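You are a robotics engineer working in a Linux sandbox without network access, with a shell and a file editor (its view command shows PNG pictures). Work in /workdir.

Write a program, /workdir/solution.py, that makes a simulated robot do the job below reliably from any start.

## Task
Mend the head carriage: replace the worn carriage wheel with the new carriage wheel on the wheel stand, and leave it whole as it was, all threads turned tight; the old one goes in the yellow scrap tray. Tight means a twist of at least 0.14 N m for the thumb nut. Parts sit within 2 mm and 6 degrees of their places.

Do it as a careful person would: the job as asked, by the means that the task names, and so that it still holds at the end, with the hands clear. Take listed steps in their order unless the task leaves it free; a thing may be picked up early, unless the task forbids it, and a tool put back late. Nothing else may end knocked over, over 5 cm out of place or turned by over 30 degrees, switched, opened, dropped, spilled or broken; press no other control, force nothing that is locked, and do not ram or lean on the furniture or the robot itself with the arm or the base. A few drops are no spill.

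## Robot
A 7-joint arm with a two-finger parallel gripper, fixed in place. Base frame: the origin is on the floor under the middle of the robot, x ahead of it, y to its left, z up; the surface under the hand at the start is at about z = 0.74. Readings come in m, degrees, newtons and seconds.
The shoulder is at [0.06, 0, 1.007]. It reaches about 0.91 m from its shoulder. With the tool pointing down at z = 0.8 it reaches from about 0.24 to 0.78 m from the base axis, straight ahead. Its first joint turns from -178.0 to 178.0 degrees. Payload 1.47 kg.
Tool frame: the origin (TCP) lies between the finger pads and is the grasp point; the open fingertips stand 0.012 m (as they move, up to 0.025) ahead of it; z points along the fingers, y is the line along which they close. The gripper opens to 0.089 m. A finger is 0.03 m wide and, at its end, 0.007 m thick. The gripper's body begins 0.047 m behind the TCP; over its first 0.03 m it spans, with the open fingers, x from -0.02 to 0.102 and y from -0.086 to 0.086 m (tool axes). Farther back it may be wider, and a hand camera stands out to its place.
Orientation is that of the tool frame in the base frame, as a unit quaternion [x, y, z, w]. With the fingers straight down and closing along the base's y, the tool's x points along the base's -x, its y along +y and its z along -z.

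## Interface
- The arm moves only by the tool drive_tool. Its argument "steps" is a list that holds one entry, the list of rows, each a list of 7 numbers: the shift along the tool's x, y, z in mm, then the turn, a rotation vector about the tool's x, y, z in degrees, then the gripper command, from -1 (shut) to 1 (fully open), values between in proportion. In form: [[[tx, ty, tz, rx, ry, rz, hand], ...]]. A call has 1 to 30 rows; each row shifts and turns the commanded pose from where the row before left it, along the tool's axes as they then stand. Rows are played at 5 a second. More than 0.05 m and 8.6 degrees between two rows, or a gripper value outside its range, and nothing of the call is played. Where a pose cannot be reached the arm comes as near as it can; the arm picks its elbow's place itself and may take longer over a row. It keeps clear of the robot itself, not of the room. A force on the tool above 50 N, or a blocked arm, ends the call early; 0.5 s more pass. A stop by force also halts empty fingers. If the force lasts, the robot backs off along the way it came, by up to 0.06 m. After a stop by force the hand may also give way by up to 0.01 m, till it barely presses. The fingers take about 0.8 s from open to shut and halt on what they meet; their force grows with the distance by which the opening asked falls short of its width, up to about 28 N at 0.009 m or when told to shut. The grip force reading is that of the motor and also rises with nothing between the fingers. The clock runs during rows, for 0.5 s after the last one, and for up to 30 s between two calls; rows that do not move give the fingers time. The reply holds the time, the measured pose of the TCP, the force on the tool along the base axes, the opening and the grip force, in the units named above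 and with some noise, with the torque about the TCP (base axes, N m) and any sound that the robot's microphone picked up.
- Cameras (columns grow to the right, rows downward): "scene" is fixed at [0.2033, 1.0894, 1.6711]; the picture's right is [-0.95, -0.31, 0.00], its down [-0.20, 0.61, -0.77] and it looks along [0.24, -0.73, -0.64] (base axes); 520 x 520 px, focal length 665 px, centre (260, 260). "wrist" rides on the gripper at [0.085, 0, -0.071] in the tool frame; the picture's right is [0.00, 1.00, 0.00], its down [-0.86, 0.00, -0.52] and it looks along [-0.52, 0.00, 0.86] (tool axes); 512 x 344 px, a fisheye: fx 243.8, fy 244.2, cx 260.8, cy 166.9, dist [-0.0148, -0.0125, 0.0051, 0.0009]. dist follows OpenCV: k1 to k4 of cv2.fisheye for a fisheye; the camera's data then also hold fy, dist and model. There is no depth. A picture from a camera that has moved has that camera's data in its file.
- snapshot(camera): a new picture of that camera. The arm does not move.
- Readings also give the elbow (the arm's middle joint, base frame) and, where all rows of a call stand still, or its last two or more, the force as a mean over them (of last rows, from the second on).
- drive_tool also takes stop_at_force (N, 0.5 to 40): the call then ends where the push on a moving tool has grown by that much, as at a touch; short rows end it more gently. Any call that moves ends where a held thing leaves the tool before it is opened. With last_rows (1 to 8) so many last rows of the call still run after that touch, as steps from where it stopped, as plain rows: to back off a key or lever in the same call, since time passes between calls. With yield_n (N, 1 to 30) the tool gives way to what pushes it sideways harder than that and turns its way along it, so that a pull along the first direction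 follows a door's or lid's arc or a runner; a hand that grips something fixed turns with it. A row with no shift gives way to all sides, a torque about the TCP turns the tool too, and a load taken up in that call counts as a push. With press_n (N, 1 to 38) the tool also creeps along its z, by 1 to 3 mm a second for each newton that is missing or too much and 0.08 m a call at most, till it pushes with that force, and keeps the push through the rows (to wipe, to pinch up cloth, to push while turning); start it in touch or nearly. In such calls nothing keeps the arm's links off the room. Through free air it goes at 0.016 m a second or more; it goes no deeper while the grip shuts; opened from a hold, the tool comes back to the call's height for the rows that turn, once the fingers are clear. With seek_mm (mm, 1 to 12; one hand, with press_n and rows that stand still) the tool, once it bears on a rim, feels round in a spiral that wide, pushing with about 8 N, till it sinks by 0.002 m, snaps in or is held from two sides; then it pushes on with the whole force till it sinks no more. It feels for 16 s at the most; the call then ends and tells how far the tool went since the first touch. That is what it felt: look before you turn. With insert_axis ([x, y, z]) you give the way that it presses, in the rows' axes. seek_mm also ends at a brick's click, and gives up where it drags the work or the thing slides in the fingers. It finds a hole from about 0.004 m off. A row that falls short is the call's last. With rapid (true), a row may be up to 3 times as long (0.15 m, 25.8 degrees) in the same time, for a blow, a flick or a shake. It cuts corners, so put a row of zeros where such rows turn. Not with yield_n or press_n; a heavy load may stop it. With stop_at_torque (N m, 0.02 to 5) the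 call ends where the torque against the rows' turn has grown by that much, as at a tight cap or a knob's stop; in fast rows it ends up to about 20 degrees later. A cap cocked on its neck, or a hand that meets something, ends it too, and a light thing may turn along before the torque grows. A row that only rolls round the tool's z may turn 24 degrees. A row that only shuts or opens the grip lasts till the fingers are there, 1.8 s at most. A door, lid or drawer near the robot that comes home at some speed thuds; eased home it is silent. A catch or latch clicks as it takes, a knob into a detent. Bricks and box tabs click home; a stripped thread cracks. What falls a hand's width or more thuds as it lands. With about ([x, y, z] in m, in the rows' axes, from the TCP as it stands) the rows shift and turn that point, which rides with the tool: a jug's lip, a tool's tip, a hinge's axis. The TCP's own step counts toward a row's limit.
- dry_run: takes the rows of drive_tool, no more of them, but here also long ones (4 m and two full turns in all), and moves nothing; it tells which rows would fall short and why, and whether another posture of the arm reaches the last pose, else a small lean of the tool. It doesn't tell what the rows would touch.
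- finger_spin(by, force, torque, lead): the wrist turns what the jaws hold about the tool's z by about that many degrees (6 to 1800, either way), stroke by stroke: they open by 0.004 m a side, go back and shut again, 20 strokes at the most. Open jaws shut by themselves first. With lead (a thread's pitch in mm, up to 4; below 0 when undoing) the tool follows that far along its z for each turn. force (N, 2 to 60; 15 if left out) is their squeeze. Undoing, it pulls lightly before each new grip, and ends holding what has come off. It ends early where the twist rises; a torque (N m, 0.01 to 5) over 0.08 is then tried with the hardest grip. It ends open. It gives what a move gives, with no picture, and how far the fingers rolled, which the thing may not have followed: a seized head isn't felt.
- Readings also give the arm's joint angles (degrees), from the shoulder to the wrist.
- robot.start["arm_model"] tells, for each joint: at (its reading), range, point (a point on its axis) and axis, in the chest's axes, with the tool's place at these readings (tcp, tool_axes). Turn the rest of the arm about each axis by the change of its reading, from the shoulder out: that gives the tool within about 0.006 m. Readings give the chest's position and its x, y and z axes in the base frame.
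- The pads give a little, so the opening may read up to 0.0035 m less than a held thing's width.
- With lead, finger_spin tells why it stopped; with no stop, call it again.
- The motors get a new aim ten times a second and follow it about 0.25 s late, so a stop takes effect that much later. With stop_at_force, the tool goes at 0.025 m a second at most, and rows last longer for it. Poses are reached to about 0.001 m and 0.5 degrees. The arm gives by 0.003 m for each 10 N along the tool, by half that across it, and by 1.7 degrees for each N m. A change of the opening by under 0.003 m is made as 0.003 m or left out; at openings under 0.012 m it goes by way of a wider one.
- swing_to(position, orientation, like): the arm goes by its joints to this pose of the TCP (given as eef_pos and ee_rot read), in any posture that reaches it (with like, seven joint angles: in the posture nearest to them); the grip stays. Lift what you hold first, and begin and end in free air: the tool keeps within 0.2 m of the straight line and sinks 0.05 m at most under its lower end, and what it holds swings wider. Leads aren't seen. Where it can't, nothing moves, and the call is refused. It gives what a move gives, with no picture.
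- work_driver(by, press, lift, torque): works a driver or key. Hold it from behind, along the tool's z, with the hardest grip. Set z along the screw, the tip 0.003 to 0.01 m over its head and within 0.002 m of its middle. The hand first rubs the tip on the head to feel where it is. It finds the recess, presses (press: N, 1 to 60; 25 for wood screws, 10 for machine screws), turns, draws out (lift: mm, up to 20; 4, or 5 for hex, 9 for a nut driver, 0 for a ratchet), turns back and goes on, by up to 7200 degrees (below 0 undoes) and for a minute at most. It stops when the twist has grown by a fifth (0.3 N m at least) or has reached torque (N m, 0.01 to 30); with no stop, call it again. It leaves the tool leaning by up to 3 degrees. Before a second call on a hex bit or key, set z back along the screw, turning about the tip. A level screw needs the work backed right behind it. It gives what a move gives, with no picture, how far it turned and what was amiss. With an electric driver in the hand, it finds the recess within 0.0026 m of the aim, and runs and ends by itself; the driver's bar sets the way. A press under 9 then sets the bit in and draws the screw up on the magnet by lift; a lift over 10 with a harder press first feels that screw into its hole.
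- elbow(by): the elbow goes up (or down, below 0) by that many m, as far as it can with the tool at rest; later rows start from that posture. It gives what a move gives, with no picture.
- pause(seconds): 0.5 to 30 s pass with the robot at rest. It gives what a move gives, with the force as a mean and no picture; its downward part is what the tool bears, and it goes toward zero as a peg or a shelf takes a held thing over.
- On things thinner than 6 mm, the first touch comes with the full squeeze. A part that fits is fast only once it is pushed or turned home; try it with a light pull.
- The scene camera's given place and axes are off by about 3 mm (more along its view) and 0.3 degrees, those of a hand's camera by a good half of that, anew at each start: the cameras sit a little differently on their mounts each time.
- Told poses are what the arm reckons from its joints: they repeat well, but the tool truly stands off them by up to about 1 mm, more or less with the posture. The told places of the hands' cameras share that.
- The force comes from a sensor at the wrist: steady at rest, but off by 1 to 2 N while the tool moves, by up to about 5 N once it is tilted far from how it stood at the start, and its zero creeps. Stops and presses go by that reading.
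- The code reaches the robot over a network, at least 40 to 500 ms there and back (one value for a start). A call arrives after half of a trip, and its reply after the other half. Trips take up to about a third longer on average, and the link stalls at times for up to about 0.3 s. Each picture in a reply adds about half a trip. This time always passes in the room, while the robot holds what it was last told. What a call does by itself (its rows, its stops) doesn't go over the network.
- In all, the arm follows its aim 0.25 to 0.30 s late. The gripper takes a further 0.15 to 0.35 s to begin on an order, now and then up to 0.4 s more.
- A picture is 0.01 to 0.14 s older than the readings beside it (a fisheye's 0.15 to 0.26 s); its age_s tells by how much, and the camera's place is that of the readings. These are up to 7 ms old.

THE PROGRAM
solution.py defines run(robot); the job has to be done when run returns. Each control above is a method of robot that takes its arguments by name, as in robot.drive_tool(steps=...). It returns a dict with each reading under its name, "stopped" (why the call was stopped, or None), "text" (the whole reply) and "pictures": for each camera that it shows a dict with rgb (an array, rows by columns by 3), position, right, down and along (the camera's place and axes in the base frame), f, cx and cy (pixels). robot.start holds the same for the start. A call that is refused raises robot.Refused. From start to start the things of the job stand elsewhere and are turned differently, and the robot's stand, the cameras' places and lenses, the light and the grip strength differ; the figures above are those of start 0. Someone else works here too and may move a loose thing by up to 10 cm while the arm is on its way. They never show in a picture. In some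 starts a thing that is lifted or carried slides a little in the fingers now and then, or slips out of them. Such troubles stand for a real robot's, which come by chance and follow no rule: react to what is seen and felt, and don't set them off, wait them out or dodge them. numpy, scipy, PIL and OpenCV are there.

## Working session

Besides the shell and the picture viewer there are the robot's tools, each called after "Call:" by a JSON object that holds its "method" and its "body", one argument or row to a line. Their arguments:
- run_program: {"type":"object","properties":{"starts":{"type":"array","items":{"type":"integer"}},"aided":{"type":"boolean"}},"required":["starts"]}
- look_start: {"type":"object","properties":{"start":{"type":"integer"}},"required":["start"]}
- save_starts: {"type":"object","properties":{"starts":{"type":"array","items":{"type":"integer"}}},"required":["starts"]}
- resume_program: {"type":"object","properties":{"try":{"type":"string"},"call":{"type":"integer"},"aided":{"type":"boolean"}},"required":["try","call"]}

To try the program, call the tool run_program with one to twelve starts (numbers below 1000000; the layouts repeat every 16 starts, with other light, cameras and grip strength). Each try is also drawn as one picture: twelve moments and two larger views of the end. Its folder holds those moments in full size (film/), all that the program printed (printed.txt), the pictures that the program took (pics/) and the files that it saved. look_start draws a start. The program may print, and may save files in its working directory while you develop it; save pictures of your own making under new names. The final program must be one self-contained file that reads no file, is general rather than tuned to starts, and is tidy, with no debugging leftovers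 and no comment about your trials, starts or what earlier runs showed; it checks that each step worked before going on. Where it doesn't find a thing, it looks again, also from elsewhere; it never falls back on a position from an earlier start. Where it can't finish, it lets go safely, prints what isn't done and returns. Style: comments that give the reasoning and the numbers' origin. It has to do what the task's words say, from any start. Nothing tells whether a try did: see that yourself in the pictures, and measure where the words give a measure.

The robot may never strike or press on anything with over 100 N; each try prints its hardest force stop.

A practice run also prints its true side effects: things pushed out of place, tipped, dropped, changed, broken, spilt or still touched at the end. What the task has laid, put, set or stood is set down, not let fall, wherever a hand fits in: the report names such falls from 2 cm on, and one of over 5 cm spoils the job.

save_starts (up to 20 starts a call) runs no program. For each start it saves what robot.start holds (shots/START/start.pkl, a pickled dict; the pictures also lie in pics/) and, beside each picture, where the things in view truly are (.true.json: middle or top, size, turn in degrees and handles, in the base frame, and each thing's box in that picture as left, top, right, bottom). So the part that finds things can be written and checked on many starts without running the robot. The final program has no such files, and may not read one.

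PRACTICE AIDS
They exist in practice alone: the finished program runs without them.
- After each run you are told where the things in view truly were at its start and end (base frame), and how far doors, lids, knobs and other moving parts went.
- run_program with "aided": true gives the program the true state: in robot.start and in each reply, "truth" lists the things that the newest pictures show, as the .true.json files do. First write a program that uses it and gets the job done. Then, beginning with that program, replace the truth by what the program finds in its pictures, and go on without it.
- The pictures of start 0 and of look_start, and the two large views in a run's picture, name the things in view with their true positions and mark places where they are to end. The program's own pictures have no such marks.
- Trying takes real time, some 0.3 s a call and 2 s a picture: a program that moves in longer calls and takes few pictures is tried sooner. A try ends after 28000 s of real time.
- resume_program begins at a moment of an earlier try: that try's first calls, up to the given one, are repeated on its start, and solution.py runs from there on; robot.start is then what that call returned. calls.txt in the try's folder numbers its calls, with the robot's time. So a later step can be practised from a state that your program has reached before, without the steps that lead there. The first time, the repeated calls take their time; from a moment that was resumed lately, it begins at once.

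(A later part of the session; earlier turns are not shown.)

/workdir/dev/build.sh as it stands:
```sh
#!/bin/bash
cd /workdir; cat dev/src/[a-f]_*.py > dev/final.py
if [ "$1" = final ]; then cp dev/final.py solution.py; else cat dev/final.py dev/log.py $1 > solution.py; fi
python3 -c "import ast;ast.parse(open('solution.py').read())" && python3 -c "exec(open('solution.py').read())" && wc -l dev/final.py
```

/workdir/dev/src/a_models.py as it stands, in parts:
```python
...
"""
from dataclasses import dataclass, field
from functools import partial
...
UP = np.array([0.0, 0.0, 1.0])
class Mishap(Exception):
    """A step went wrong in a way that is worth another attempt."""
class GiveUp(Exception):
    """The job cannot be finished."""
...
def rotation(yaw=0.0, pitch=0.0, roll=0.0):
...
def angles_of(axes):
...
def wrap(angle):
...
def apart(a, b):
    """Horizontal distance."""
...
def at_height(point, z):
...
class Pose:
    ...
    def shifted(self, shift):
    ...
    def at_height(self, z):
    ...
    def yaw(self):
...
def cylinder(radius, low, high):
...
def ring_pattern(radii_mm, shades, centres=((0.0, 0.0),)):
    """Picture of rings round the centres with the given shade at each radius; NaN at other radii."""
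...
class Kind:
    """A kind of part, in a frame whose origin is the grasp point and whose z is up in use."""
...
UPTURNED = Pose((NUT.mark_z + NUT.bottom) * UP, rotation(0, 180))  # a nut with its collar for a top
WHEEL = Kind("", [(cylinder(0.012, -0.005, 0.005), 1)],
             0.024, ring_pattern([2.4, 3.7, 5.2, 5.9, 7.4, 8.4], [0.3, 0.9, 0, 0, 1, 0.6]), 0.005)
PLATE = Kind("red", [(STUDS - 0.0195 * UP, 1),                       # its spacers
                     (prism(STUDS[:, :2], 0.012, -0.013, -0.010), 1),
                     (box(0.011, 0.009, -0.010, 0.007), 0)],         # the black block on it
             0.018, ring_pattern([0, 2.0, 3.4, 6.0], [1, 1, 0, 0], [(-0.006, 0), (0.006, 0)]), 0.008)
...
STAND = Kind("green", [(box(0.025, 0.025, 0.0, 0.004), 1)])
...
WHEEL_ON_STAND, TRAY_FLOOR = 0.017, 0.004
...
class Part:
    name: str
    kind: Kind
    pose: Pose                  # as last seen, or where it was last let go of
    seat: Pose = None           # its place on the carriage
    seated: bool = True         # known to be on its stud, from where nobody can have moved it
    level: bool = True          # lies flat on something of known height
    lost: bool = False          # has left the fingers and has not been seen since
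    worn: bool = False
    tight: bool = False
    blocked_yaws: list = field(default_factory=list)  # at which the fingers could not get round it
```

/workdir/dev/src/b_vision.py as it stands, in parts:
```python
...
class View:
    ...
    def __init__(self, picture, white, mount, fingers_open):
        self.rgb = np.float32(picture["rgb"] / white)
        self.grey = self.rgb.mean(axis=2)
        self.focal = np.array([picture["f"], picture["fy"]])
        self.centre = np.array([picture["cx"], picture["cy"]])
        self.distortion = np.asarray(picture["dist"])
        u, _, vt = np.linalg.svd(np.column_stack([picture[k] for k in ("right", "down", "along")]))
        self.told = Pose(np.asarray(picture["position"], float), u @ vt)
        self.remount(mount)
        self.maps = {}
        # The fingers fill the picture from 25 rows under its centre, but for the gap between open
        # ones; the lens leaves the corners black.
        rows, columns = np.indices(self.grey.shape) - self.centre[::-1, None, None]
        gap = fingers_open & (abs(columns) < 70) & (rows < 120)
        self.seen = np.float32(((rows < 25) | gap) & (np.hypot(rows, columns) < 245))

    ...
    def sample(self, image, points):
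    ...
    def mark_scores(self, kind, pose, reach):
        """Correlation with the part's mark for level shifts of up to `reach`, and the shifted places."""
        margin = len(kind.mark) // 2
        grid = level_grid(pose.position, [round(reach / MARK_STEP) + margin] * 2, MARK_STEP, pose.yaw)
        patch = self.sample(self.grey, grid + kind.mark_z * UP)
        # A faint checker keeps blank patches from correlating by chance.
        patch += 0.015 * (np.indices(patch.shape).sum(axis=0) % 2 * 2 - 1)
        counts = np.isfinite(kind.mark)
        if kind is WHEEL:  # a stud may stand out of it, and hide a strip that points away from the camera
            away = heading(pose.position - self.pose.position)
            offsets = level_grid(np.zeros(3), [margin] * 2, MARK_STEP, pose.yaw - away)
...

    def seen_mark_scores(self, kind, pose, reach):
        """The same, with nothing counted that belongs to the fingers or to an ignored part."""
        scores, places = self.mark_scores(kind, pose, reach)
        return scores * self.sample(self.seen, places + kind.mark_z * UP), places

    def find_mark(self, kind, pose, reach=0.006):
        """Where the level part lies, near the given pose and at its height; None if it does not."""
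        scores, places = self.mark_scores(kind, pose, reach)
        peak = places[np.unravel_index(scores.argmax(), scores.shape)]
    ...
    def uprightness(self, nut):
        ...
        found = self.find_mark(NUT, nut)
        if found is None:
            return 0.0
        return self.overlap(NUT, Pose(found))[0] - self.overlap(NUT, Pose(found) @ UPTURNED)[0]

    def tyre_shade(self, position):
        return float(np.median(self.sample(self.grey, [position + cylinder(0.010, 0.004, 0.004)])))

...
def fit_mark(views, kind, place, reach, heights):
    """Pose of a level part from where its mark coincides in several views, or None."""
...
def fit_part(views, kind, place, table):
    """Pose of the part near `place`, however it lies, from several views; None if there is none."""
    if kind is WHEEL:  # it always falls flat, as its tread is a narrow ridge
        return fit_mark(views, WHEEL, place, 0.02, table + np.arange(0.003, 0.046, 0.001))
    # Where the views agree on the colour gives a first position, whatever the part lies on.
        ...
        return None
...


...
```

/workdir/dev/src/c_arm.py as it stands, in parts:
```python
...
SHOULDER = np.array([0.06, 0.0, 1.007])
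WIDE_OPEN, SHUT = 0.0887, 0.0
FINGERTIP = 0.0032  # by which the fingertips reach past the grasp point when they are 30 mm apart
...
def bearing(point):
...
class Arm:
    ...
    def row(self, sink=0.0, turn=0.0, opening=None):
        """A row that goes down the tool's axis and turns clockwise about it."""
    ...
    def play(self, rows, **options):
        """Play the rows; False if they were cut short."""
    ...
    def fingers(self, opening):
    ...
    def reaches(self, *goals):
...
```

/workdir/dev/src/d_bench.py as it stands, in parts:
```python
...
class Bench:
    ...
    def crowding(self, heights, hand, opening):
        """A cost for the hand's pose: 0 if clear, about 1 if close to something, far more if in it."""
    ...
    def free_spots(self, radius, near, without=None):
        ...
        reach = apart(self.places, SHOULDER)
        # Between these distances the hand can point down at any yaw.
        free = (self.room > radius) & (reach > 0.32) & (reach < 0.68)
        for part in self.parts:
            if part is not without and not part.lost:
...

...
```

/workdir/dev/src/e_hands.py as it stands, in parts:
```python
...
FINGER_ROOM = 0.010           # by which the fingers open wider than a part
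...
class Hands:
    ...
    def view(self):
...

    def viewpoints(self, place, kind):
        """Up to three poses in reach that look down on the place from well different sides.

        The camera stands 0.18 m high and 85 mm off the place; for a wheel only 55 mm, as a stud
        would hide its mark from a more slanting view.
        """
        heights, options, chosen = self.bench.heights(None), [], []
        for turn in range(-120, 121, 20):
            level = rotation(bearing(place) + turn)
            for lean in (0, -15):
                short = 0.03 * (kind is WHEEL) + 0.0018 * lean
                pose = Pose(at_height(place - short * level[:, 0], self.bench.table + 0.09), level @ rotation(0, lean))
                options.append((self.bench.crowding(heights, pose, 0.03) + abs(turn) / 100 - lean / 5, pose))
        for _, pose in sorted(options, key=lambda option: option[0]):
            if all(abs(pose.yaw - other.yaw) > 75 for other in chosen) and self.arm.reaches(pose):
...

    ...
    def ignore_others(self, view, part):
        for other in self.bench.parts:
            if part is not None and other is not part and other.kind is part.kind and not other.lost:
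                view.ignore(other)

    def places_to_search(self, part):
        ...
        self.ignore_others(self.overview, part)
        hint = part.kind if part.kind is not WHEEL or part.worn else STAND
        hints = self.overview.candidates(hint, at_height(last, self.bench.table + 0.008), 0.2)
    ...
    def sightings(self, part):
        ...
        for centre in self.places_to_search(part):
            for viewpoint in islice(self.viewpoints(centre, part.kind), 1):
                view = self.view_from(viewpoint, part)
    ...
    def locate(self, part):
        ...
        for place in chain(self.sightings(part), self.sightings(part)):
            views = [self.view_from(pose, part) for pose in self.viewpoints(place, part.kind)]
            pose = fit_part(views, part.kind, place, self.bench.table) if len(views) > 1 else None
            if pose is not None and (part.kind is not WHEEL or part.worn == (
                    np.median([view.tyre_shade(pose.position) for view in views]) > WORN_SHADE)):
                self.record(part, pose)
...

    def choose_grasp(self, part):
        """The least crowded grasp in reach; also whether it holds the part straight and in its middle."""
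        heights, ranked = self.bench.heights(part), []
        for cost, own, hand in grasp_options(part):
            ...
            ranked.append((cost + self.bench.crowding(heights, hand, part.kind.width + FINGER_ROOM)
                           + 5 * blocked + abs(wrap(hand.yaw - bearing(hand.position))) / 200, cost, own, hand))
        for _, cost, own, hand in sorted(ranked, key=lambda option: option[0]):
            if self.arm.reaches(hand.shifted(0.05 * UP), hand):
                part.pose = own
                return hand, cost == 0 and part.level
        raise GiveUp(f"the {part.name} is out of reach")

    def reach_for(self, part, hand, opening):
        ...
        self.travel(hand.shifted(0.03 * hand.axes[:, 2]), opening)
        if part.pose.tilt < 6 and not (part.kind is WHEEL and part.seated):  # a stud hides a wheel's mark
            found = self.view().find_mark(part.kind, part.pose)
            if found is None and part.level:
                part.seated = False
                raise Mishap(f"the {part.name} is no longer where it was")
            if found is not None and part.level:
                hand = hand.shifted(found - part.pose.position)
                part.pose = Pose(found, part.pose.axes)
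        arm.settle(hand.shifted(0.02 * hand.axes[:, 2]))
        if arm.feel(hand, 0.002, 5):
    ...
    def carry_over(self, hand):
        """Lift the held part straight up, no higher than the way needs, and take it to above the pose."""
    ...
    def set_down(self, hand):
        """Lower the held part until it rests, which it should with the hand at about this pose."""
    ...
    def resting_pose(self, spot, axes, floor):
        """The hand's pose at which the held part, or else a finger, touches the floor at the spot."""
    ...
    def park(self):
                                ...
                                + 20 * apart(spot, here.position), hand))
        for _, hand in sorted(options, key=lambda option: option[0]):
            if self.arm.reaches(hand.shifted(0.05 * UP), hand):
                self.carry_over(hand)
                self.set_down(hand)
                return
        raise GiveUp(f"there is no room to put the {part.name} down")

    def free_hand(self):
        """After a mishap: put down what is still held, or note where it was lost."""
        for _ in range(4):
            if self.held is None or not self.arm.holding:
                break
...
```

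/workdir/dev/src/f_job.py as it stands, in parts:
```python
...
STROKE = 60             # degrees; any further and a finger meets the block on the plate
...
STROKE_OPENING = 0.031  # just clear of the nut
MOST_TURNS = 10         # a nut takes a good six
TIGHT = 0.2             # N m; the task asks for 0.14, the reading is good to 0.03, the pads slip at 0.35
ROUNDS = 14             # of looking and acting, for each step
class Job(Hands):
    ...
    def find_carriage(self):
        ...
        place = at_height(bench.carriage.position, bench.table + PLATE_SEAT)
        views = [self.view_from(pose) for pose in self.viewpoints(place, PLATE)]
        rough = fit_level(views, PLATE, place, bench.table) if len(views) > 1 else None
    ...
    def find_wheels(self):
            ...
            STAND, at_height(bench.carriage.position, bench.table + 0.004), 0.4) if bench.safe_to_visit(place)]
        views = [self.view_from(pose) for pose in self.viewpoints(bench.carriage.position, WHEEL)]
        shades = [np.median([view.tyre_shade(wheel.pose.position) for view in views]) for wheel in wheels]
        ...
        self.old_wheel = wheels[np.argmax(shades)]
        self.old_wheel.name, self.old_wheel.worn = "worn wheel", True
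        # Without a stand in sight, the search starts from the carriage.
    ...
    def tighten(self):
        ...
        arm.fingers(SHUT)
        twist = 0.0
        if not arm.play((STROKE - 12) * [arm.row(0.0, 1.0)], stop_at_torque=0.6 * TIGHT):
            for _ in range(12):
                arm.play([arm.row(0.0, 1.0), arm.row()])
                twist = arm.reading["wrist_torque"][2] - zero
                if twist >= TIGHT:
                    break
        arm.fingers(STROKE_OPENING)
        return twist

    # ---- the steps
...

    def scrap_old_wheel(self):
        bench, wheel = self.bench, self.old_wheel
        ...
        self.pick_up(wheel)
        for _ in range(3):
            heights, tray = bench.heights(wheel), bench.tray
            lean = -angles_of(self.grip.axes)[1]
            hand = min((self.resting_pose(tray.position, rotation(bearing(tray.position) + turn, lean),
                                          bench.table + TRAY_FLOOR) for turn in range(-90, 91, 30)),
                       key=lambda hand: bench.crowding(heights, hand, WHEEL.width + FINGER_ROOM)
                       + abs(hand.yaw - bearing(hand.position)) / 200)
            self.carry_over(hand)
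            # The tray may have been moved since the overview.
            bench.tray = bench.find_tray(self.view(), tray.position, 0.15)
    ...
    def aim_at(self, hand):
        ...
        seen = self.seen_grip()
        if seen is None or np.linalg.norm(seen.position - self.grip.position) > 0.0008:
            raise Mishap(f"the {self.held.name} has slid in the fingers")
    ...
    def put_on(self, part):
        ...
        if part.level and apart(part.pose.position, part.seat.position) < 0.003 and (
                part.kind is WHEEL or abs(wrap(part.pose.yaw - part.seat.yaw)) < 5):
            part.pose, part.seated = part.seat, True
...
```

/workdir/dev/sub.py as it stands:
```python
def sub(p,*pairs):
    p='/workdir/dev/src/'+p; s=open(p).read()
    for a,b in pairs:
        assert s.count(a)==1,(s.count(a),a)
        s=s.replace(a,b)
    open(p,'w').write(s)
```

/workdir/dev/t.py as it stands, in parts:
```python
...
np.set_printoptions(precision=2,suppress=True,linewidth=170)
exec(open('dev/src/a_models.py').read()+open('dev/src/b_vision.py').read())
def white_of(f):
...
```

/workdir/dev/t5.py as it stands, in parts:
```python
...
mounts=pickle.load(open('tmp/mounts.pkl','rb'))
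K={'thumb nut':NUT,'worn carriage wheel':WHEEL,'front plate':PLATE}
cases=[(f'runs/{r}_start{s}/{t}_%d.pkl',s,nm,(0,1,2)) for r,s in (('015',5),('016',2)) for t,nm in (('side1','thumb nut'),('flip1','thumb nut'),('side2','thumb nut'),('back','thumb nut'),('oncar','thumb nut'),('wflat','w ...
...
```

```bash
cd /workdir; python3 - <<'EOF'
exec(open('dev/sub.py').read())
sub('a_models.py',
("from dataclasses import dataclass, field","from dataclasses import dataclass, field, replace"),
('''WHEEL = Kind("", [(cylinder(0.012, -0.005, 0.005), 1)],
             0.024, ring_pattern([2.4, 3.7, 5.2, 5.9, 7.4, 8.4], [0.3, 0.9, 0, 0, 1, 0.6]), 0.005)
''','''WHEEL = Kind("", [(cylinder(0.012, -0.005, 0.005), 1)], 0.024,
             ring_pattern([2.4, 3.7, 5.2, 5.9, 7.4, 8.6, 9.6], [0.3, 0.9, 0.1, 0.1, 1, 0.35, 0.15]), 0.005)
# A worn tyre looks dark or light by the way the light falls, so its mark leaves the tyre out.
WORN_WHEEL = replace(WHEEL, mark=ring_pattern([2.4, 3.7, 5.2, 5.9, 7.4, 8.4], [0.3, 0.9, 0, 0, 1, 0.6]))
WHEELS = (WHEEL, WORN_WHEEL)
'''),
("    worn: bool = False\n    tight: bool = False\n",""))
sub('b_vision.py',
("        if kind is WHEEL:  # a stud","        if kind in WHEELS:  # a stud"),
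('''        """The same, with nothing counted that belongs to the fingers or to an ignored part."""
        scores, places = self.mark_scores(kind, pose, reach)
        return scores * self.sample(self.seen, places + kind.mark_z * UP), places
''','''        """The same, with nothing counted that belongs to the fingers or to an ignored part."""
        scores, places = self.mark_scores(kind, pose, reach)
        possible = self.seen
        if kind in WHEELS:  # they have no colour, unlike the tray's corners and the carriage's tabs
            possible = possible * (cv2.blur(np.ptp(self.rgb, axis=2), (15, 15)) < 0.22)
        return scores * self.sample(possible, places + kind.mark_z * UP), places
'''),
("        if kind is WHEEL:\n            (scores","        if kind in WHEELS:\n            (scores"),
('''    if kind is WHEEL:  # it always falls flat, as its tread is a narrow ridge
        return fit_mark(views, WHEEL, place,''','''    if kind in WHEELS:  # they always fall flat, as their tread is a narrow ridge
        return fit_mark(views, kind, place,'''))
sub('e_hands.py',
('''    def viewpoints(self, place, kind):
        """Up to three poses in reach that look down on the place from well different sides.

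        The camera stands 0.18 m high and 85 mm off the place; for a wheel only 55 mm, as a stud
        would hide its mark from a more slanting view.
        """
        heights, options, chosen = self.bench.heights(None), [], []
        for turn in range(-120, 121, 20):
            level = rotation(bearing(place) + turn)
            for lean in (0, -15):
                short = 0.03 * (kind is WHEEL) + 0.0018 * lean
                pose = Pose(at_height(place - short * level[:, 0], self.bench.table + 0.09), level @ rotation(0, lean))
                options.append((self.bench.crowding(heights, pose, 0.03) + abs(turn) / 100 - lean / 5, pose))
''','''    def viewpoints(self, place):
        """Up to three poses over the place, turned so that the camera sees it from well different sides."""
        heights, options, chosen = self.bench.heights(None), [], []
        over = SHOULDER + np.clip(apart(place, SHOULDER), *EASY_REACH) * rotation(bearing(place))[:, 0]
        for turn in range(-120, 121, 20):
            pose = Pose(at_height(over, self.bench.table + 0.09), rotation(bearing(place) + turn))
            options.append((self.bench.crowding(heights, pose, 0.03) + abs(turn) / 100, pose))
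'''),
("islice(self.viewpoints(centre, part.kind), 1)","islice(self.viewpoints(centre), 1)"),
("self.viewpoints(place, part.kind)]","self.viewpoints(place)]"),
('''            if part is not None and other is not part and other.kind is part.kind and not other.lost:
''','''            if part is not None and other is not part and other.kind.colour == part.kind.colour and not other.lost:
'''),
("hint = part.kind if part.kind is not WHEEL or part.worn else STAND","hint = STAND if part.kind is WHEEL else part.kind"),
('''(part.kind is not WHEEL or part.worn == (
''','''(part.kind not in WHEELS or (part.kind is WORN_WHEEL) == (
'''),
('''        """The least crowded grasp in reach; also whether it holds the part straight and in its middle."""
''','''        """The least crowded grasp in reach; also whether it holds the part straight and in its middle."""
'''),
('''abs(wrap(hand.yaw - bearing(hand.position))) / 200, cost, own, hand))
        for _, cost, own, hand in sorted(ranked, key=lambda option: option[0]):
            if self.arm.reaches(hand.shifted(0.05 * UP), hand):
                part.pose = own
                return hand, cost == 0 and part.level
        raise GiveUp(f"the {part.name} is out of reach")
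''','''abs(wrap(hand.yaw - bearing(hand.position))) / 200, hand, own, cost))
        _, hand, part.pose, cost = self.cheapest_in_reach(ranked, f"the {part.name}")
        return hand, cost == 0 and part.level
'''),
('''    def choose_grasp(self''','''    def cheapest_in_reach(self, options, what):
        """Of options that begin with a cost and a pose of the hand, the best that the arm can come down to."""
        for option in sorted(options, key=lambda option: option[0]):
            if self.arm.reaches(option[1].shifted(0.05 * UP), option[1]):
                return option
        raise GiveUp(f"{what} is out of reach")

    def choose_grasp(self'''),
('''        if part.pose.tilt < 6 and not (part.kind is WHEEL and part.seated):  # a stud hides a wheel's mark
''','''        if part.level and not (part.kind in WHEELS and part.seated):  # a stud may hide a wheel's mark
'''),
('''            if found is None and part.level:
                part.seated = False
                raise Mishap(f"the {part.name} is no longer where it was")
            if found is not None and part.level:
                hand = hand.shifted(found - part.pose.position)
                part.pose = Pose(found, part.pose.axes)
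''','''            if found is None:
                part.seated = False
                raise Mishap(f"the {part.name} is no longer where it was")
            hand = hand.shifted(found - part.pose.position)
            part.pose = Pose(found, part.pose.axes)
'''),
('''        for _, hand in sorted(options, key=lambda option: option[0]):
            if self.arm.reaches(hand.shifted(0.05 * UP), hand):
                self.carry_over(hand)
                self.set_down(hand)
                return
        raise GiveUp(f"there is no room to put the {part.name} down")
''','''        _, hand = self.cheapest_in_reach(options, f"a place for the {part.name}")
        self.carry_over(hand)
        self.set_down(hand)
'''))
sub('c_arm.py',("WIDE_OPEN, SHUT =","EASY_REACH = (0.32, 0.68)  # from the shoulder, where the hand can point down at any yaw\nWIDE_OPEN, SHUT ="))
sub('d_bench.py',('''        # Between these distances the hand can point down at any yaw.
        free = (self.room > radius) & (reach > 0.32) & (reach < 0.68)
''','''        free = (self.room > radius) & (reach > EASY_REACH[0]) & (reach < EASY_REACH[1])
'''))
sub('f_job.py',
("self.viewpoints(place, PLATE)]","self.viewpoints(place)]"),
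("self.viewpoints(bench.carriage.position, WHEEL)]","self.viewpoints(bench.carriage.position)]"),
('self.old_wheel.name, self.old_wheel.worn = "worn wheel", True','self.old_wheel.name, self.old_wheel.kind = "worn wheel", WORN_WHEEL'),
("TIGHT = 0.2             # N m; the task asks for 0.14, the reading is good to 0.03, the pads slip at 0.35",
 "TIGHT = 0.17            # N m; the task asks for 0.14, and a mean of three readings is good to 0.02\nTIGHT_AIM = 0.21        # well short of the 0.35 N m at which the pads slip"),
('''        twist = 0.0
        if not arm.play((STROKE - 12) * [arm.row(0.0, 1.0)], stop_at_torque=0.6 * TIGHT):
            for _ in range(12):
                arm.play([arm.row(0.0, 1.0), arm.row()])
                twist = arm.reading["wrist_torque"][2] - zero
                if twist >= TIGHT:
                    break
        arm.fingers(STROKE_OPENING)
        return twist
''','''        twists = [0.0] * 3
        if not arm.play(STROKE // 2 * [arm.row(0.0, 1.0)], stop_at_torque=0.12):
            while np.mean(twists[-3:]) < TIGHT_AIM and len(twists) < STROKE // 2:
                arm.play([arm.row(0.0, 1.0), arm.row()])
                twists.append(arm.reading["wrist_torque"][2] - zero)
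        arm.fingers(STROKE_OPENING)
        return np.mean(twists[-3:])
'''),
("        for _ in range(3):\n            twist =","        for _ in range(4):\n            twist ="),
('''            heights, tray = bench.heights(wheel), bench.tray
            lean = -angles_of(self.grip.axes)[1]
            hand = min((self.resting_pose(tray.position, rotation(bearing(tray.position) + turn, lean),
                                          bench.table + TRAY_FLOOR) for turn in range(-90, 91, 30)),
                       key=lambda hand: bench.crowding(heights, hand, WHEEL.width + FINGER_ROOM)
                       + abs(hand.yaw - bearing(hand.position)) / 200)
            self.carry_over(hand)
''','''            tray, hand = bench.tray, self.pose_in_tray()
            self.carry_over(hand)
'''),
('''    def scrap_old_wheel(self):''','''    def pose_in_tray(self):
        """The hand's pose that rests the held wheel in the tray; a far tray takes a lean to reach."""
        bench, middle, options = self.bench, self.bench.tray.position, []
        heights = bench.heights(self.held)
        for turn in range(-90, 91, 30):
            for lean in (0, -10, -20, -30):
                hand = self.resting_pose(middle, rotation(bearing(middle) + turn, lean), bench.table + TRAY_FLOOR)
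                options.append((bench.crowding(heights, hand, WHEEL.width + FINGER_ROOM) + abs(turn) / 200
                                + (hand @ self.grip).tilt / 20, hand))
        return self.cheapest_in_reach(options, "the scrap tray")[1]

    def scrap_old_wheel(self):'''),
("self.grip.position) > 0.0008:","self.grip.position) > 0.0013:"),
("                part.kind is WHEEL or abs","                part.kind is WHEEL or abs"))
EOF
grep -n 'WHEEL\b' dev/src/[ef]*.py | cut -c1-170; dev/build.sh; sed -i "s/'worn carriage wheel':WHEEL/'worn carriage wheel':WORN_WHEEL/" dev/t5.py; python3 dev/t5.py | grep 'wflat\|wside\|los' | cut -c1-220
```

```text
dev/src/e_hands.py:105:        hint = STAND if part.kind is WHEEL else part.kind
dev/src/e_hands.py:132:            if pose is not None and (part.kind not in WHEELS or (part.kind is WORN_WHEEL) == (
dev/src/e_hands.py:144:            rests = [table - part.kind.bottom] + [table + WHEEL_ON_STAND] * (part.kind is WHEEL)
dev/src/f_job.py:93:            bench.parts.append(Part("wheel", WHEEL, wheel, wheel))
dev/src/f_job.py:100:        wheels = [part for part in bench.parts if part.kind is WHEEL]
dev/src/f_job.py:108:        self.old_wheel.name, self.old_wheel.kind = "worn wheel", WORN_WHEEL
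dev/src/f_job.py:113:        self.new_wheel = Part("new wheel", WHEEL, Pose(at_height(place, bench.table + WHEEL_ON_STAND)), seat,
dev/src/f_job.py:270:                options.append((bench.crowding(heights, hand, WHEEL.width + FINGER_ROOM) + abs(turn) / 200
dev/src/f_job.py:309:                part.kind is WHEEL or abs(wrap(part.pose.yaw - part.seat.yaw)) < 5):
1358 dev/final.py
015_start5/wflat true [0.56 0.26 0.74] -90.0 0 [0.74, 0.75] | (array([ 0. , -0.2, -1. ]), 'tilt 0 yaw 0', array([0., 0., 1.])) 2.9s
015_start5/wside true [0.58 0.26 0.74] -96.0 0 [0.74, 0.75] | (array([ 0.4, -1. ,  0. ]), 'tilt 0 yaw 0', array([0., 0., 1.])) 2.9s
016_start2/wflat true [0.6  0.16 0.74] -90.0 0 [0.74, 0.75] | (array([-1.2, -1. , -1. ]), 'tilt 0 yaw 0', array([0., 0., 1.])) 3.4s
016_start2/wside true [0.6  0.14 0.74] -88.0 0 [0.74, 0.75] | (array([-0.4, -0.2,  0. ]), 'tilt 0 yaw 0', array([0., 0., 1.])) 3.2s
012_start4/los true [0.64 0.11 0.75] 49.0 0 [0.74, 0.754] | (array([ 0.5 , -0.89,  1.67]), 'tilt 0 yaw 0', array([0., 0., 1.])) 1.6s
012_start7/los true [0.65 0.2  0.75] -64.0 0 [0.744, 0.754] | (array([-0.8,  1. , -1. ]), 'tilt 0 yaw 0', array([0., 0., 1.])) 3.0s
```

```bash
cd /workdir; python3 - <<'EOF'
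exec(open('dev/sub.py').read())
sub('b_vision.py',
('''        possible = self.seen
        if kind in WHEELS:  # they have no colour, unlike the tray's corners and the carriage's tabs
            possible = possible * (cv2.blur(np.ptp(self.rgb, axis=2), (15, 15)) < 0.22)
''','''        # Wheels have no colour, unlike the tray's corners and the carriage's tabs, which resemble their mark.
        possible = self.seen * self.colourless if kind in WHEELS else self.seen
'''),
('''        self.grey = self.rgb.mean(axis=2)
''','''        self.grey = self.rgb.mean(axis=2)
        self.colourless = cv2.blur(np.ptp(self.rgb, axis=2), (15, 15)) < 0.22
'''))
EOF
dev/build.sh; ls -l --time-style=full-iso runs/018_*/log.txt
```

```text
1358 dev/final.py
-rw-r--r-- 1 agent agent 61559 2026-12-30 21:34:50.854048287 +0000 runs/018_start0/log.txt
-rw-r--r-- 1 agent agent 40345 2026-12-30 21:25:10.908789413 +0000 runs/018_start13/log.txt
-rw-r--r-- 1 agent agent 40632 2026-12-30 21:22:52.181375463 +0000 runs/018_start15/log.txt
-rw-r--r-- 1 agent agent 41679 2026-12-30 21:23:15.669052376 +0000 runs/018_start4/log.txt
-rw-r--r-- 1 agent agent 69394 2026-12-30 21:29:09.108708691 +0000 runs/018_start7/log.txt
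-rw-r--r-- 1 agent agent 48242 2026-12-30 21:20:53.236730960 +0000 runs/018_start8/log.txt
```

Call:
{"method": "run_program", "body": {
  "starts": [8,7,2,3,12,15,4,13,9,10,14,5],
  "aided": true
}}

```text
start 8: the program ran to its end; ended at 1385 s after 636 calls; force stops 0; side effects: none; picture: runs/019_start8/film.png
truly, at the start (base frame, m): carriage wheel middle [0.716, 0.016, 0.759], turned -90.0 degrees; carriage wheel middle [0.782, -0.16, 0.757], turned -105.0 degrees; front plate middle [0.686, -0.012, 0.778], turned -90.0 degrees; thumb nut middle [0.716, 0.016, 0.78], turned -90.0 degrees; thumb nut middle [0.716, -0.04, 0.78], turned -90.0 degrees; thumb nut middle [0.655, -0.012, 0.78], turned -90.0 degrees; worn carriage wheel middle [0.655, -0.012, 0.759], turned -90.0 degrees; yellow scrap tray top [0.695, 0.218, 0.744], turned -90.0 degrees; gold stepper driver middle [0.658, -0.295, 0.755], turned -90.0 degrees; blue stepper driver middle [0.658, -0.345, 0.755], turned -90.0 degrees; blue stepper driver middle [0.71, -0.295, 0.755], turned -90.0 degrees
truly, at the end (base frame, m): carriage wheel middle [0.716, 0.016, 0.759], turned -90.0 degrees; carriage wheel middle [0.655, -0.013, 0.759], turned -48.0 degrees; front plate middle [0.685, -0.012, 0.778], turned -90.0 degrees; thumb nut middle [0.716, 0.016, 0.781], turned -102.0 degrees; thumb nut middle [0.716, -0.04, 0.781], turned -87.0 degrees; thumb nut middle [0.655, -0.012, 0.781], turned -106.0 degrees; worn carriage wheel middle [0.696, 0.222, 0.749], turned -70.0 degrees; yellow scrap tray top [0.695, 0.218, 0.744], turned -90.0 degrees; scrap tray middle [0.695, 0.218, 0.752], turned -90.0 degrees; carriage leaflet middle [1.022, -0.056, 0.873],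 turned -97.0 degrees; wheel stand middle [0.781, -0.161, 0.748], turned -105.0 degrees
Thumb nut 3 holds 0.21 N m.
Thumb nut 2 holds 0.22 N m.
Thumb nut 1 holds 0.21 N m.
The new wheel is in, the carriage is whole and tight, the worn wheel is in the tray.

start 7: the program ran to its end; ended at 1593 s after 669 calls; force stops 0; side effects: none; picture: runs/019_start7/film.png
truly, at the start (base frame, m): carriage wheel middle [0.716, 0.166, 0.759], turned -90.0 degrees; carriage wheel middle [0.628, -0.023, 0.757], turned -113.0 degrees; front plate middle [0.686, 0.138, 0.778], turned -90.0 degrees; thumb nut middle [0.716, 0.166, 0.78], turned -90.0 degrees; thumb nut middle [0.716, 0.11, 0.78], turned -90.0 degrees; thumb nut middle [0.655, 0.138, 0.78], turned -90.0 degrees; worn carriage wheel middle [0.655, 0.138, 0.759], turned -90.0 degrees; yellow scrap tray top [0.695, 0.368, 0.744], turned -90.0 degrees; wheel stand middle [0.628, -0.023, 0.748], turned -113.0 degrees; gold stepper driver middle [0.658, -0.145, 0.755], turned -90.0 degrees; blue stepper driver middle [0.658, -0.195, 0.755], turned -90.0 degrees
truly, at the end (base frame, m): carriage wheel middle [0.716, 0.166, 0.759], turned -90.0 degrees; carriage wheel middle [0.656, 0.138, 0.759], turned -83.0 degrees; front plate middle [0.686, 0.138, 0.778], turned -90.0 degrees; thumb nut middle [0.716, 0.166, 0.781], turned -98.0 degrees; thumb nut middle [0.716, 0.11, 0.781], turned -93.0 degrees; thumb nut middle [0.655, 0.138, 0.781], turned -87.0 degrees; worn carriage wheel middle [0.695, 0.372, 0.749], turned -71.0 degrees; yellow scrap tray top [0.695, 0.368, 0.744], turned -90.0 degrees; scrap tray middle [0.695, 0.368, 0.752], turned -90.0 degrees; carriage leaflet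 middle [0.927, 0.226, 0.873], turned -76.0 degrees; wheel stand middle [0.628, -0.023, 0.748], turned -113.0 degrees
Trying again: the carriage is not where it seemed to be.
Trying again: the carriage is not where it seemed to be.
Trying again: the carriage is not where it seemed to be.
Trying again: the fingers met something beside the front plate.
Thumb nut 3 holds 0.21 N m.
Thumb nut 2 holds 0.21 N m.
Thumb nut 1 holds 0.24 N m.
The new wheel is in, the carriage is whole and tight, the worn wheel is in the tray.

start 2: the program ran to its end; ended at 1460 s after 588 calls; force stops 0; side effects: none; picture: runs/019_start2/film.png
truly, at the start (base frame, m): carriage wheel middle [0.766, 0.016, 0.759], turned -90.0 degrees; carriage wheel middle [0.619, -0.117, 0.757], turned -107.0 degrees; front plate middle [0.736, -0.012, 0.778], turned -90.0 degrees; thumb nut middle [0.766, 0.016, 0.78], turned -90.0 degrees; thumb nut middle [0.766, -0.04, 0.78], turned -90.0 degrees; thumb nut middle [0.705, -0.012, 0.78], turned -90.0 degrees; worn carriage wheel middle [0.705, -0.012, 0.759], turned -90.0 degrees; yellow scrap tray top [0.745, 0.218, 0.744], turned -90.0 degrees; wheel stand middle [0.619, -0.117, 0.748], turned -107.0 degrees
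truly, at the end (base frame, m): carriage wheel middle [0.766, 0.016, 0.759], turned -90.0 degrees; carriage wheel middle [0.706, -0.012, 0.759], turned -72.0 degrees; front plate middle [0.736, -0.012, 0.778], turned -90.0 degrees; thumb nut middle [0.766, 0.016, 0.781], turned -115.0 degrees; thumb nut middle [0.766, -0.04, 0.781], turned -88.0 degrees; thumb nut middle [0.705, -0.012, 0.781], turned -106.0 degrees; worn carriage wheel middle [0.745, 0.221, 0.749], turned -72.0 degrees; yellow scrap tray top [0.745, 0.218, 0.744], turned -90.0 degrees; scrap tray middle [0.745, 0.218, 0.752], turned -90.0 degrees; carriage leaflet middle [1.015, 0.026, 0.873], turned -81.0 degrees; wheel stand middle [0.619, -0.117, 0.748], turned -107.0 degrees
Trying again: the arm did not get to where it was sent.
Thumb nut 3 holds 0.22 N m.
Thumb nut 2 holds 0.22 N m.
Thumb nut 1 holds 0.23 N m.
The new wheel is in, the carriage is whole and tight, the worn wheel is in the tray.

start 3: the program ran to its end; ended at 1531 s after 585 calls; force stops 0; side effects: none; picture: runs/019_start3/film.png
truly, at the start (base frame, m): carriage wheel middle [0.716, 0.11, 0.759], turned -90.0 degrees; carriage wheel middle [0.7, 0.017, 0.757], turned -103.0 degrees; front plate middle [0.686, 0.138, 0.778], turned -90.0 degrees; thumb nut middle [0.716, 0.166, 0.78], turned -90.0 degrees; thumb nut middle [0.716, 0.11, 0.78], turned -90.0 degrees; thumb nut middle [0.655, 0.138, 0.78], turned -90.0 degrees; worn carriage wheel middle [0.655, 0.138, 0.759], turned -90.0 degrees; yellow scrap tray top [0.695, 0.368, 0.744], turned -90.0 degrees
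truly, at the end (base frame, m): carriage wheel middle [0.716, 0.166, 0.759], turned -90.0 degrees; carriage wheel middle [0.716, 0.11, 0.759], turned -90.0 degrees; carriage wheel middle [0.656, 0.138, 0.759], turned -83.0 degrees; front plate middle [0.685, 0.138, 0.778], turned -90.0 degrees; thumb nut middle [0.716, 0.166, 0.781], turned -113.0 degrees; thumb nut middle [0.716, 0.11, 0.781], turned -94.0 degrees; thumb nut middle [0.655, 0.138, 0.781], turned -107.0 degrees; worn carriage wheel middle [0.696, 0.373, 0.749], turned -72.0 degrees; yellow scrap tray top [0.695, 0.368, 0.744], turned -90.0 degrees; scrap tray middle [0.695, 0.368, 0.752], turned -90.0 degrees; carriage leaflet middle [0.906, 0.215, 0.873], turned -83.0 degrees; wheel stand middle [0.7, 0.017, 0.748], turned -103.0 degrees
Trying again: the fingers met something beside the front plate.
Thumb nut 3 holds 0.22 N m.
Thumb nut 2 holds 0.24 N m.
Thumb nut 1 holds 0.25 N m.
The new wheel is in, the carriage is whole and tight, the worn wheel is in the tray.

start 12: the program ran to its end; ended at 1535 s after 587 calls; force stops 0; side effects: none; picture: runs/019_start12/film.png
truly, at the start (base frame, m): carriage wheel middle [0.666, 0.016, 0.759], turned -90.0 degrees; carriage wheel middle [0.632, -0.226, 0.757], turned -97.0 degrees; front plate middle [0.636, -0.012, 0.778], turned -90.0 degrees; thumb nut middle [0.666, 0.016, 0.78], turned -90.0 degrees; thumb nut middle [0.666, -0.04, 0.78], turned -90.0 degrees; thumb nut middle [0.605, -0.012, 0.78], turned -90.0 degrees; worn carriage wheel middle [0.605, -0.012, 0.759], turned -90.0 degrees; yellow scrap tray top [0.645, 0.218, 0.744], turned -90.0 degrees; wheel stand middle [0.632, -0.226, 0.748], turned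 -97.0 degrees; gold stepper driver middle [0.608, -0.295, 0.755], turned -90.0 degrees; blue stepper driver middle [0.66, -0.295, 0.755], turned -90.0 degrees; blue stepper driver middle [0.608, -0.345, 0.755], turned -90.0 degrees; scrap tray middle [0.645, 0.218, 0.752], turned -90.0 degrees; antistatic mat middle [0.66, -0.32, 0.742], turned -90.0 degrees; gold stepper driver middle [0.66, -0.345, 0.755], turned -90.0 degrees
truly, at the end (base frame, m): carriage wheel middle [0.666, 0.016, 0.759], turned -90.0 degrees; carriage wheel middle [0.605, -0.012, 0.759], turned -47.0 degrees; front plate middle [0.635, -0.013, 0.778], turned -90.0 degrees; thumb nut middle [0.666, 0.016, 0.781], turned -101.0 degrees; thumb nut middle [0.666, -0.04, 0.781], turned -79.0 degrees; thumb nut middle [0.605, -0.012, 0.781], turned -102.0 degrees; worn carriage wheel middle [0.646, 0.222, 0.749], turned -69.0 degrees; yellow scrap tray top [0.645, 0.218, 0.744], turned -90.0 degrees; scrap tray middle [0.645, 0.218, 0.752], turned -90.0 degrees; carriage leaflet middle [0.887, 0.07, 0.873], turned -82.0 degrees
Thumb nut 3 holds 0.24 N m.
Thumb nut 2 holds 0.23 N m.
Thumb nut 1 holds 0.22 N m.
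The new wheel is in, the carriage is whole and tight, the worn wheel is in the tray.

start 15: the program ran to its end; ended at 1524 s after 654 calls; force stops 0; side effects: none; picture: runs/019_start15/film.png
truly, at the start (base frame, m): carriage wheel middle [0.616, 0.166, 0.759], turned -90.0 degrees; carriage wheel middle [0.647, -0.045, 0.757], turned -128.0 degrees; front plate middle [0.586, 0.138, 0.778], turned -90.0 degrees; thumb nut middle [0.616, 0.166, 0.78], turned -90.0 degrees; thumb nut middle [0.616, 0.11, 0.78], turned -90.0 degrees; thumb nut middle [0.555, 0.138, 0.78], turned -90.0 degrees; worn carriage wheel middle [0.555, 0.138, 0.759], turned -90.0 degrees; yellow scrap tray top [0.607, 0.266, 0.744], turned -71.0 degrees; scrap tray middle [0.607, 0.266, 0.752], turned -71.0 degrees
truly, at the end (base frame, m): carriage wheel middle [0.616, 0.166, 0.759], turned -90.0 degrees; carriage wheel middle [0.556, 0.138, 0.759], turned -98.0 degrees; front plate middle [0.586, 0.138, 0.778], turned -90.0 degrees; thumb nut middle [0.616, 0.166, 0.781], turned -107.0 degrees; thumb nut middle [0.616, 0.11, 0.781], turned -119.0 degrees; thumb nut middle [0.555, 0.138, 0.781], turned -31.0 degrees; worn carriage wheel middle [0.607, 0.269, 0.749], turned -84.0 degrees; yellow scrap tray top [0.607, 0.266, 0.744], turned -71.0 degrees; scrap tray middle [0.607, 0.266, 0.752], turned -71.0 degrees; carriage leaflet middle [0.901, 0.144, 0.873], turned -88.0 degrees; wheel stand middle [0.647, -0.045, 0.748], turned -128.0 degrees
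Trying again: the fingers met something beside the front plate.
Thumb nut 3 holds 0.22 N m.
Trying again: the thumb nut has slid in the fingers.
Thumb nut 2 holds 0.22 N m.
Thumb nut 1 holds 0.23 N m.
The new wheel is in, the carriage is whole and tight, the worn wheel is in the tray.

start 4: the program ran to its end; ended at 1452 s after 568 calls; force stops 0; side effects: none; picture: runs/019_start4/film.png
truly, at the start (base frame, m): carriage wheel middle [0.666, 0.01, 0.759], turned -90.0 degrees; carriage wheel middle [0.523, -0.087, 0.757], turned -115.0 degrees; front plate middle [0.636, 0.038, 0.778], turned -90.0 degrees; thumb nut middle [0.666, 0.066, 0.78], turned -90.0 degrees; thumb nut middle [0.666, 0.01, 0.78], turned -90.0 degrees; thumb nut middle [0.605, 0.038, 0.78], turned -90.0 degrees; worn carriage wheel middle [0.605, 0.038, 0.759], turned -90.0 degrees; yellow scrap tray top [0.645, 0.268, 0.744], turned -90.0 degrees; scrap tray middle [0.645, 0.268, 0.752], turned -90.0 degrees; wheel stand middle [0.523, -0.087, 0.748], turned -115.0 degrees
truly, at the end (base frame, m): carriage wheel middle [0.666, 0.066, 0.759], turned -90.0 degrees; carriage wheel middle [0.666, 0.009, 0.759], turned -90.0 degrees; carriage wheel middle [0.606, 0.038, 0.759], turned -76.0 degrees; front plate middle [0.636, 0.037, 0.778], turned -90.0 degrees; thumb nut middle [0.666, 0.066, 0.781], turned -101.0 degrees; thumb nut middle [0.666, 0.01, 0.781], turned -93.0 degrees; thumb nut middle [0.605, 0.038, 0.781], turned -100.0 degrees; worn carriage wheel middle [0.646, 0.271, 0.749], turned -65.0 degrees; yellow scrap tray top [0.645, 0.268, 0.744], turned -90.0 degrees; scrap tray middle [0.645, 0.268, 0.752], turned -90.0 degrees; carriage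 leaflet middle [0.84, 0.051, 0.873], turned -92.0 degrees; wheel stand middle [0.523, -0.087, 0.748], turned -115.0 degrees
Thumb nut 3 holds 0.22 N m.
Thumb nut 2 holds 0.21 N m.
Thumb nut 1 holds 0.23 N m.
The new wheel is in, the carriage is whole and tight, the worn wheel is in the tray.

start 13: the program ran to its end; ended at 1838 s after 709 calls; force stops 0; side effects: none; picture: runs/019_start13/film.png
truly, at the start (base frame, m): carriage wheel middle [0.716, 0.066, 0.759], turned -90.0 degrees; carriage wheel middle [0.753, -0.1, 0.757], turned -108.0 degrees; front plate middle [0.686, 0.038, 0.778], turned -90.0 degrees; thumb nut middle [0.716, 0.066, 0.78], turned -90.0 degrees; thumb nut middle [0.716, 0.01, 0.78], turned -90.0 degrees; thumb nut middle [0.655, 0.038, 0.78], turned -90.0 degrees; worn carriage wheel middle [0.655, 0.038, 0.759], turned -90.0 degrees; yellow scrap tray top [0.695, 0.268, 0.744], turned -90.0 degrees; scrap tray middle [0.695, 0.268, 0.752], turned -90.0 degrees; wheel stand middle [0.753, -0.1, 0.748], turned -108.0 degrees; gold stepper driver middle [0.658, -0.245, 0.755], turned -90.0 degrees
truly, at the end (base frame, m): carriage wheel middle [0.716, 0.066, 0.759], turned -90.0 degrees; carriage wheel middle [0.655, 0.038, 0.759], turned -68.0 degrees; front plate middle [0.685, 0.038, 0.778], turned -90.0 degrees; thumb nut middle [0.716, 0.066, 0.78], turned -87.0 degrees; thumb nut middle [0.716, 0.01, 0.781], turned -92.0 degrees; thumb nut middle [0.655, 0.038, 0.781], turned 69.0 degrees; worn carriage wheel middle [0.695, 0.272, 0.749], turned -66.0 degrees; yellow scrap tray top [0.695, 0.268, 0.744], turned -90.0 degrees; scrap tray middle [0.695, 0.268, 0.752], turned -90.0 degrees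; carriage leaflet middle [0.967, 0.019, 0.873], turned -96.0 degrees; wheel stand middle [0.753, -0.1, 0.748], turned -108.0 degrees
Trying again: the part slipped out of the fingers.
Thumb nut 3 holds 0.22 N m.
Trying again: the thumb nut does not get tight.
Thumb nut 2 holds 0.24 N m.
Thumb nut 1 holds 0.25 N m.
The new wheel is in, the carriage is whole and tight, the worn wheel is in the tray.

start 9: the program ran to its end; ended at 1505 s after 583 calls; force stops 0; side effects: none; picture: runs/019_start9/film.png
truly, at the start (base frame, m): carriage wheel middle [0.616, 0.01, 0.759], turned -90.0 degrees; carriage wheel middle [0.65, -0.086, 0.757], turned -74.0 degrees; front plate middle [0.586, 0.038, 0.778], turned -90.0 degrees; thumb nut middle [0.616, 0.066, 0.78], turned -90.0 degrees; thumb nut middle [0.616, 0.01, 0.78], turned -90.0 degrees; thumb nut middle [0.555, 0.038, 0.78], turned -90.0 degrees; worn carriage wheel middle [0.555, 0.038, 0.759], turned -90.0 degrees; yellow scrap tray top [0.595, 0.268, 0.744], turned -90.0 degrees; scrap tray middle [0.595, 0.268, 0.752], turned -90.0 degrees; wheel stand middle [0.65, -0.086, 0.748], turned -74.0 degrees; gold stepper driver middle [0.558, -0.245, 0.755], turned -90.0 degrees
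truly, at the end (base frame, m): carriage wheel middle [0.616, 0.066, 0.759], turned -90.0 degrees; carriage wheel middle [0.616, 0.01, 0.759], turned -90.0 degrees; carriage wheel middle [0.555, 0.038, 0.759], turned -35.0 degrees; front plate middle [0.586, 0.037, 0.778], turned -90.0 degrees; thumb nut middle [0.616, 0.066, 0.781], turned -103.0 degrees; thumb nut middle [0.616, 0.01, 0.781], turned -83.0 degrees; thumb nut middle [0.555, 0.038, 0.781], turned -117.0 degrees; worn carriage wheel middle [0.598, 0.271, 0.749], turned -63.0 degrees; yellow scrap tray top [0.595, 0.268, 0.744], turned -90.0 degrees; scrap tray middle [0.595, 0.268, 0.752], turned -90.0 degrees; carriage leaflet middle [0.895, 0.108, 0.873], turned -74.0 degrees; wheel stand middle [0.65, -0.086, 0.748], turned -74.0 degrees
Thumb nut 3 holds 0.21 N m.
Thumb nut 2 holds 0.21 N m.
Thumb nut 1 holds 0.22 N m.
The new wheel is in, the carriage is whole and tight, the worn wheel is in the tray.

start 10: the program ran to its end; ended at 1474 s after 602 calls; force stops 0; side effects: none; picture: runs/019_start10/film.png
truly, at the start (base frame, m): carriage wheel middle [0.666, -0.04, 0.759], turned -90.0 degrees; carriage wheel middle [0.582, -0.135, 0.757], turned -57.0 degrees; front plate middle [0.636, -0.012, 0.778], turned -90.0 degrees; thumb nut middle [0.666, 0.016, 0.78], turned -90.0 degrees; thumb nut middle [0.666, -0.04, 0.78], turned -90.0 degrees; thumb nut middle [0.605, -0.012, 0.78], turned -90.0 degrees; worn carriage wheel middle [0.605, -0.012, 0.759], turned -90.0 degrees; yellow scrap tray top [0.645, 0.218, 0.744], turned -90.0 degrees; wheel stand middle [0.582, -0.135, 0.748], turned -57.0 degrees; scrap tray middle [0.645, 0.218, 0.752], turned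 -90.0 degrees; gold stepper driver middle [0.608, -0.295, 0.755], turned -90.0 degrees
truly, at the end (base frame, m): carriage wheel middle [0.666, 0.016, 0.759], turned -90.0 degrees; carriage wheel middle [0.666, -0.04, 0.759], turned -90.0 degrees; carriage wheel middle [0.605, -0.012, 0.759], turned -16.0 degrees; front plate middle [0.635, -0.013, 0.778], turned -90.0 degrees; thumb nut middle [0.666, 0.016, 0.781], turned -113.0 degrees; thumb nut middle [0.666, -0.04, 0.781], turned -80.0 degrees; thumb nut middle [0.605, -0.012, 0.781], turned -143.0 degrees; worn carriage wheel middle [0.646, 0.221, 0.749], turned -71.0 degrees; yellow scrap tray top [0.645, 0.218, 0.744], turned -90.0 degrees; scrap tray middle [0.645, 0.218, 0.752], turned -90.0 degrees; carriage leaflet middle [0.959, 0.001, 0.873], turned -106.0 degrees; wheel stand middle [0.582, -0.135, 0.748], turned -57.0 degrees
Trying again: the front plate is no longer where it was.
Thumb nut 3 holds 0.21 N m.
Thumb nut 2 holds 0.24 N m.
Thumb nut 1 holds 0.22 N m.
The new wheel is in, the carriage is whole and tight, the worn wheel is in the tray.

start 14: the program ran to its end; ended at 1484 s after 615 calls; force stops 0; side effects: none; picture: runs/019_start14/film.png
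truly, at the start (base frame, m): carriage wheel middle [0.616, 0.166, 0.759], turned -90.0 degrees; carriage wheel middle [0.599, -0.046, 0.757], turned -109.0 degrees; front plate middle [0.586, 0.138, 0.778], turned -90.0 degrees; thumb nut middle [0.616, 0.166, 0.78], turned -90.0 degrees; thumb nut middle [0.616, 0.11, 0.78], turned -90.0 degrees; thumb nut middle [0.555, 0.138, 0.78], turned -90.0 degrees; worn carriage wheel middle [0.555, 0.138, 0.759], turned -90.0 degrees; yellow scrap tray top [0.595, 0.368, 0.744], turned -90.0 degrees; scrap tray middle [0.595, 0.368, 0.752], turned -90.0 degrees; wheel stand middle [0.599, -0.046, 0.748], turned -109.0 degrees
truly, at the end (base frame, m): carriage wheel middle [0.616, 0.166, 0.759], turned -90.0 degrees; carriage wheel middle [0.616, 0.11, 0.759], turned -90.0 degrees; carriage wheel middle [0.556, 0.138, 0.759], turned -79.0 degrees; front plate middle [0.586, 0.138, 0.778], turned -90.0 degrees; thumb nut middle [0.616, 0.166, 0.781], turned -90.0 degrees; thumb nut middle [0.616, 0.11, 0.781], turned -98.0 degrees; thumb nut middle [0.555, 0.138, 0.781], turned -116.0 degrees; worn carriage wheel middle [0.597, 0.371, 0.749], turned -71.0 degrees; yellow scrap tray top [0.595, 0.368, 0.744], turned -90.0 degrees; scrap tray middle [0.595, 0.368, 0.752], turned -90.0 degrees; carriage leaflet middle [0.922, 0.231, 0.873], turned -99.0 degrees
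Trying again: the part slipped out of the fingers.
Trying again: the front plate is no longer where it was.
Thumb nut 3 holds 0.21 N m.
Thumb nut 2 holds 0.22 N m.
Thumb nut 1 holds 0.23 N m.
The new wheel is in, the carriage is whole and tight, the worn wheel is in the tray.

start 5: the program ran to its end; ended at 1809 s after 717 calls; force stops 0; side effects: none; picture: runs/019_start5/film.png
truly, at the start (base frame, m): carriage wheel middle [0.716, 0.116, 0.759], turned -90.0 degrees; carriage wheel middle [0.658, -0.082, 0.757], turned -105.0 degrees; front plate middle [0.686, 0.088, 0.778], turned -90.0 degrees; thumb nut middle [0.716, 0.116, 0.78], turned -90.0 degrees; thumb nut middle [0.716, 0.06, 0.78], turned -90.0 degrees; thumb nut middle [0.655, 0.088, 0.78], turned -90.0 degrees; worn carriage wheel middle [0.655, 0.088, 0.759], turned -90.0 degrees; yellow scrap tray top [0.695, 0.318, 0.744], turned -90.0 degrees
truly, at the end (base frame, m): carriage wheel middle [0.716, 0.116, 0.759], turned -90.0 degrees; carriage wheel middle [0.656, 0.088, 0.759], turned -65.0 degrees; front plate middle [0.685, 0.088, 0.778], turned -90.0 degrees; thumb nut middle [0.716, 0.116, 0.781], turned -144.0 degrees; thumb nut middle [0.716, 0.06, 0.781], turned -94.0 degrees; thumb nut middle [0.655, 0.088, 0.781], turned -130.0 degrees; worn carriage wheel middle [0.695, 0.323, 0.749], turned -74.0 degrees; yellow scrap tray top [0.695, 0.318, 0.744], turned -90.0 degrees; scrap tray middle [0.695, 0.318, 0.752], turned -90.0 degrees; carriage leaflet middle [0.95, 0.126, 0.873], turned -85.0 degrees; wheel stand middle [0.658, -0.082, 0.748], turned -105.0 degrees
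Trying again: the fingers met something beside the front plate.
Thumb nut 3 holds 0.22 N m.
Trying again: the thumb nut is no longer where it was.
Trying again: the part slipped out of the fingers.
Thumb nut 2 holds 0.21 N m.
Thumb nut 1 holds 0.22 N m.
The new wheel is in, the carriage is whole and tight, the worn wheel is in the tray.
```

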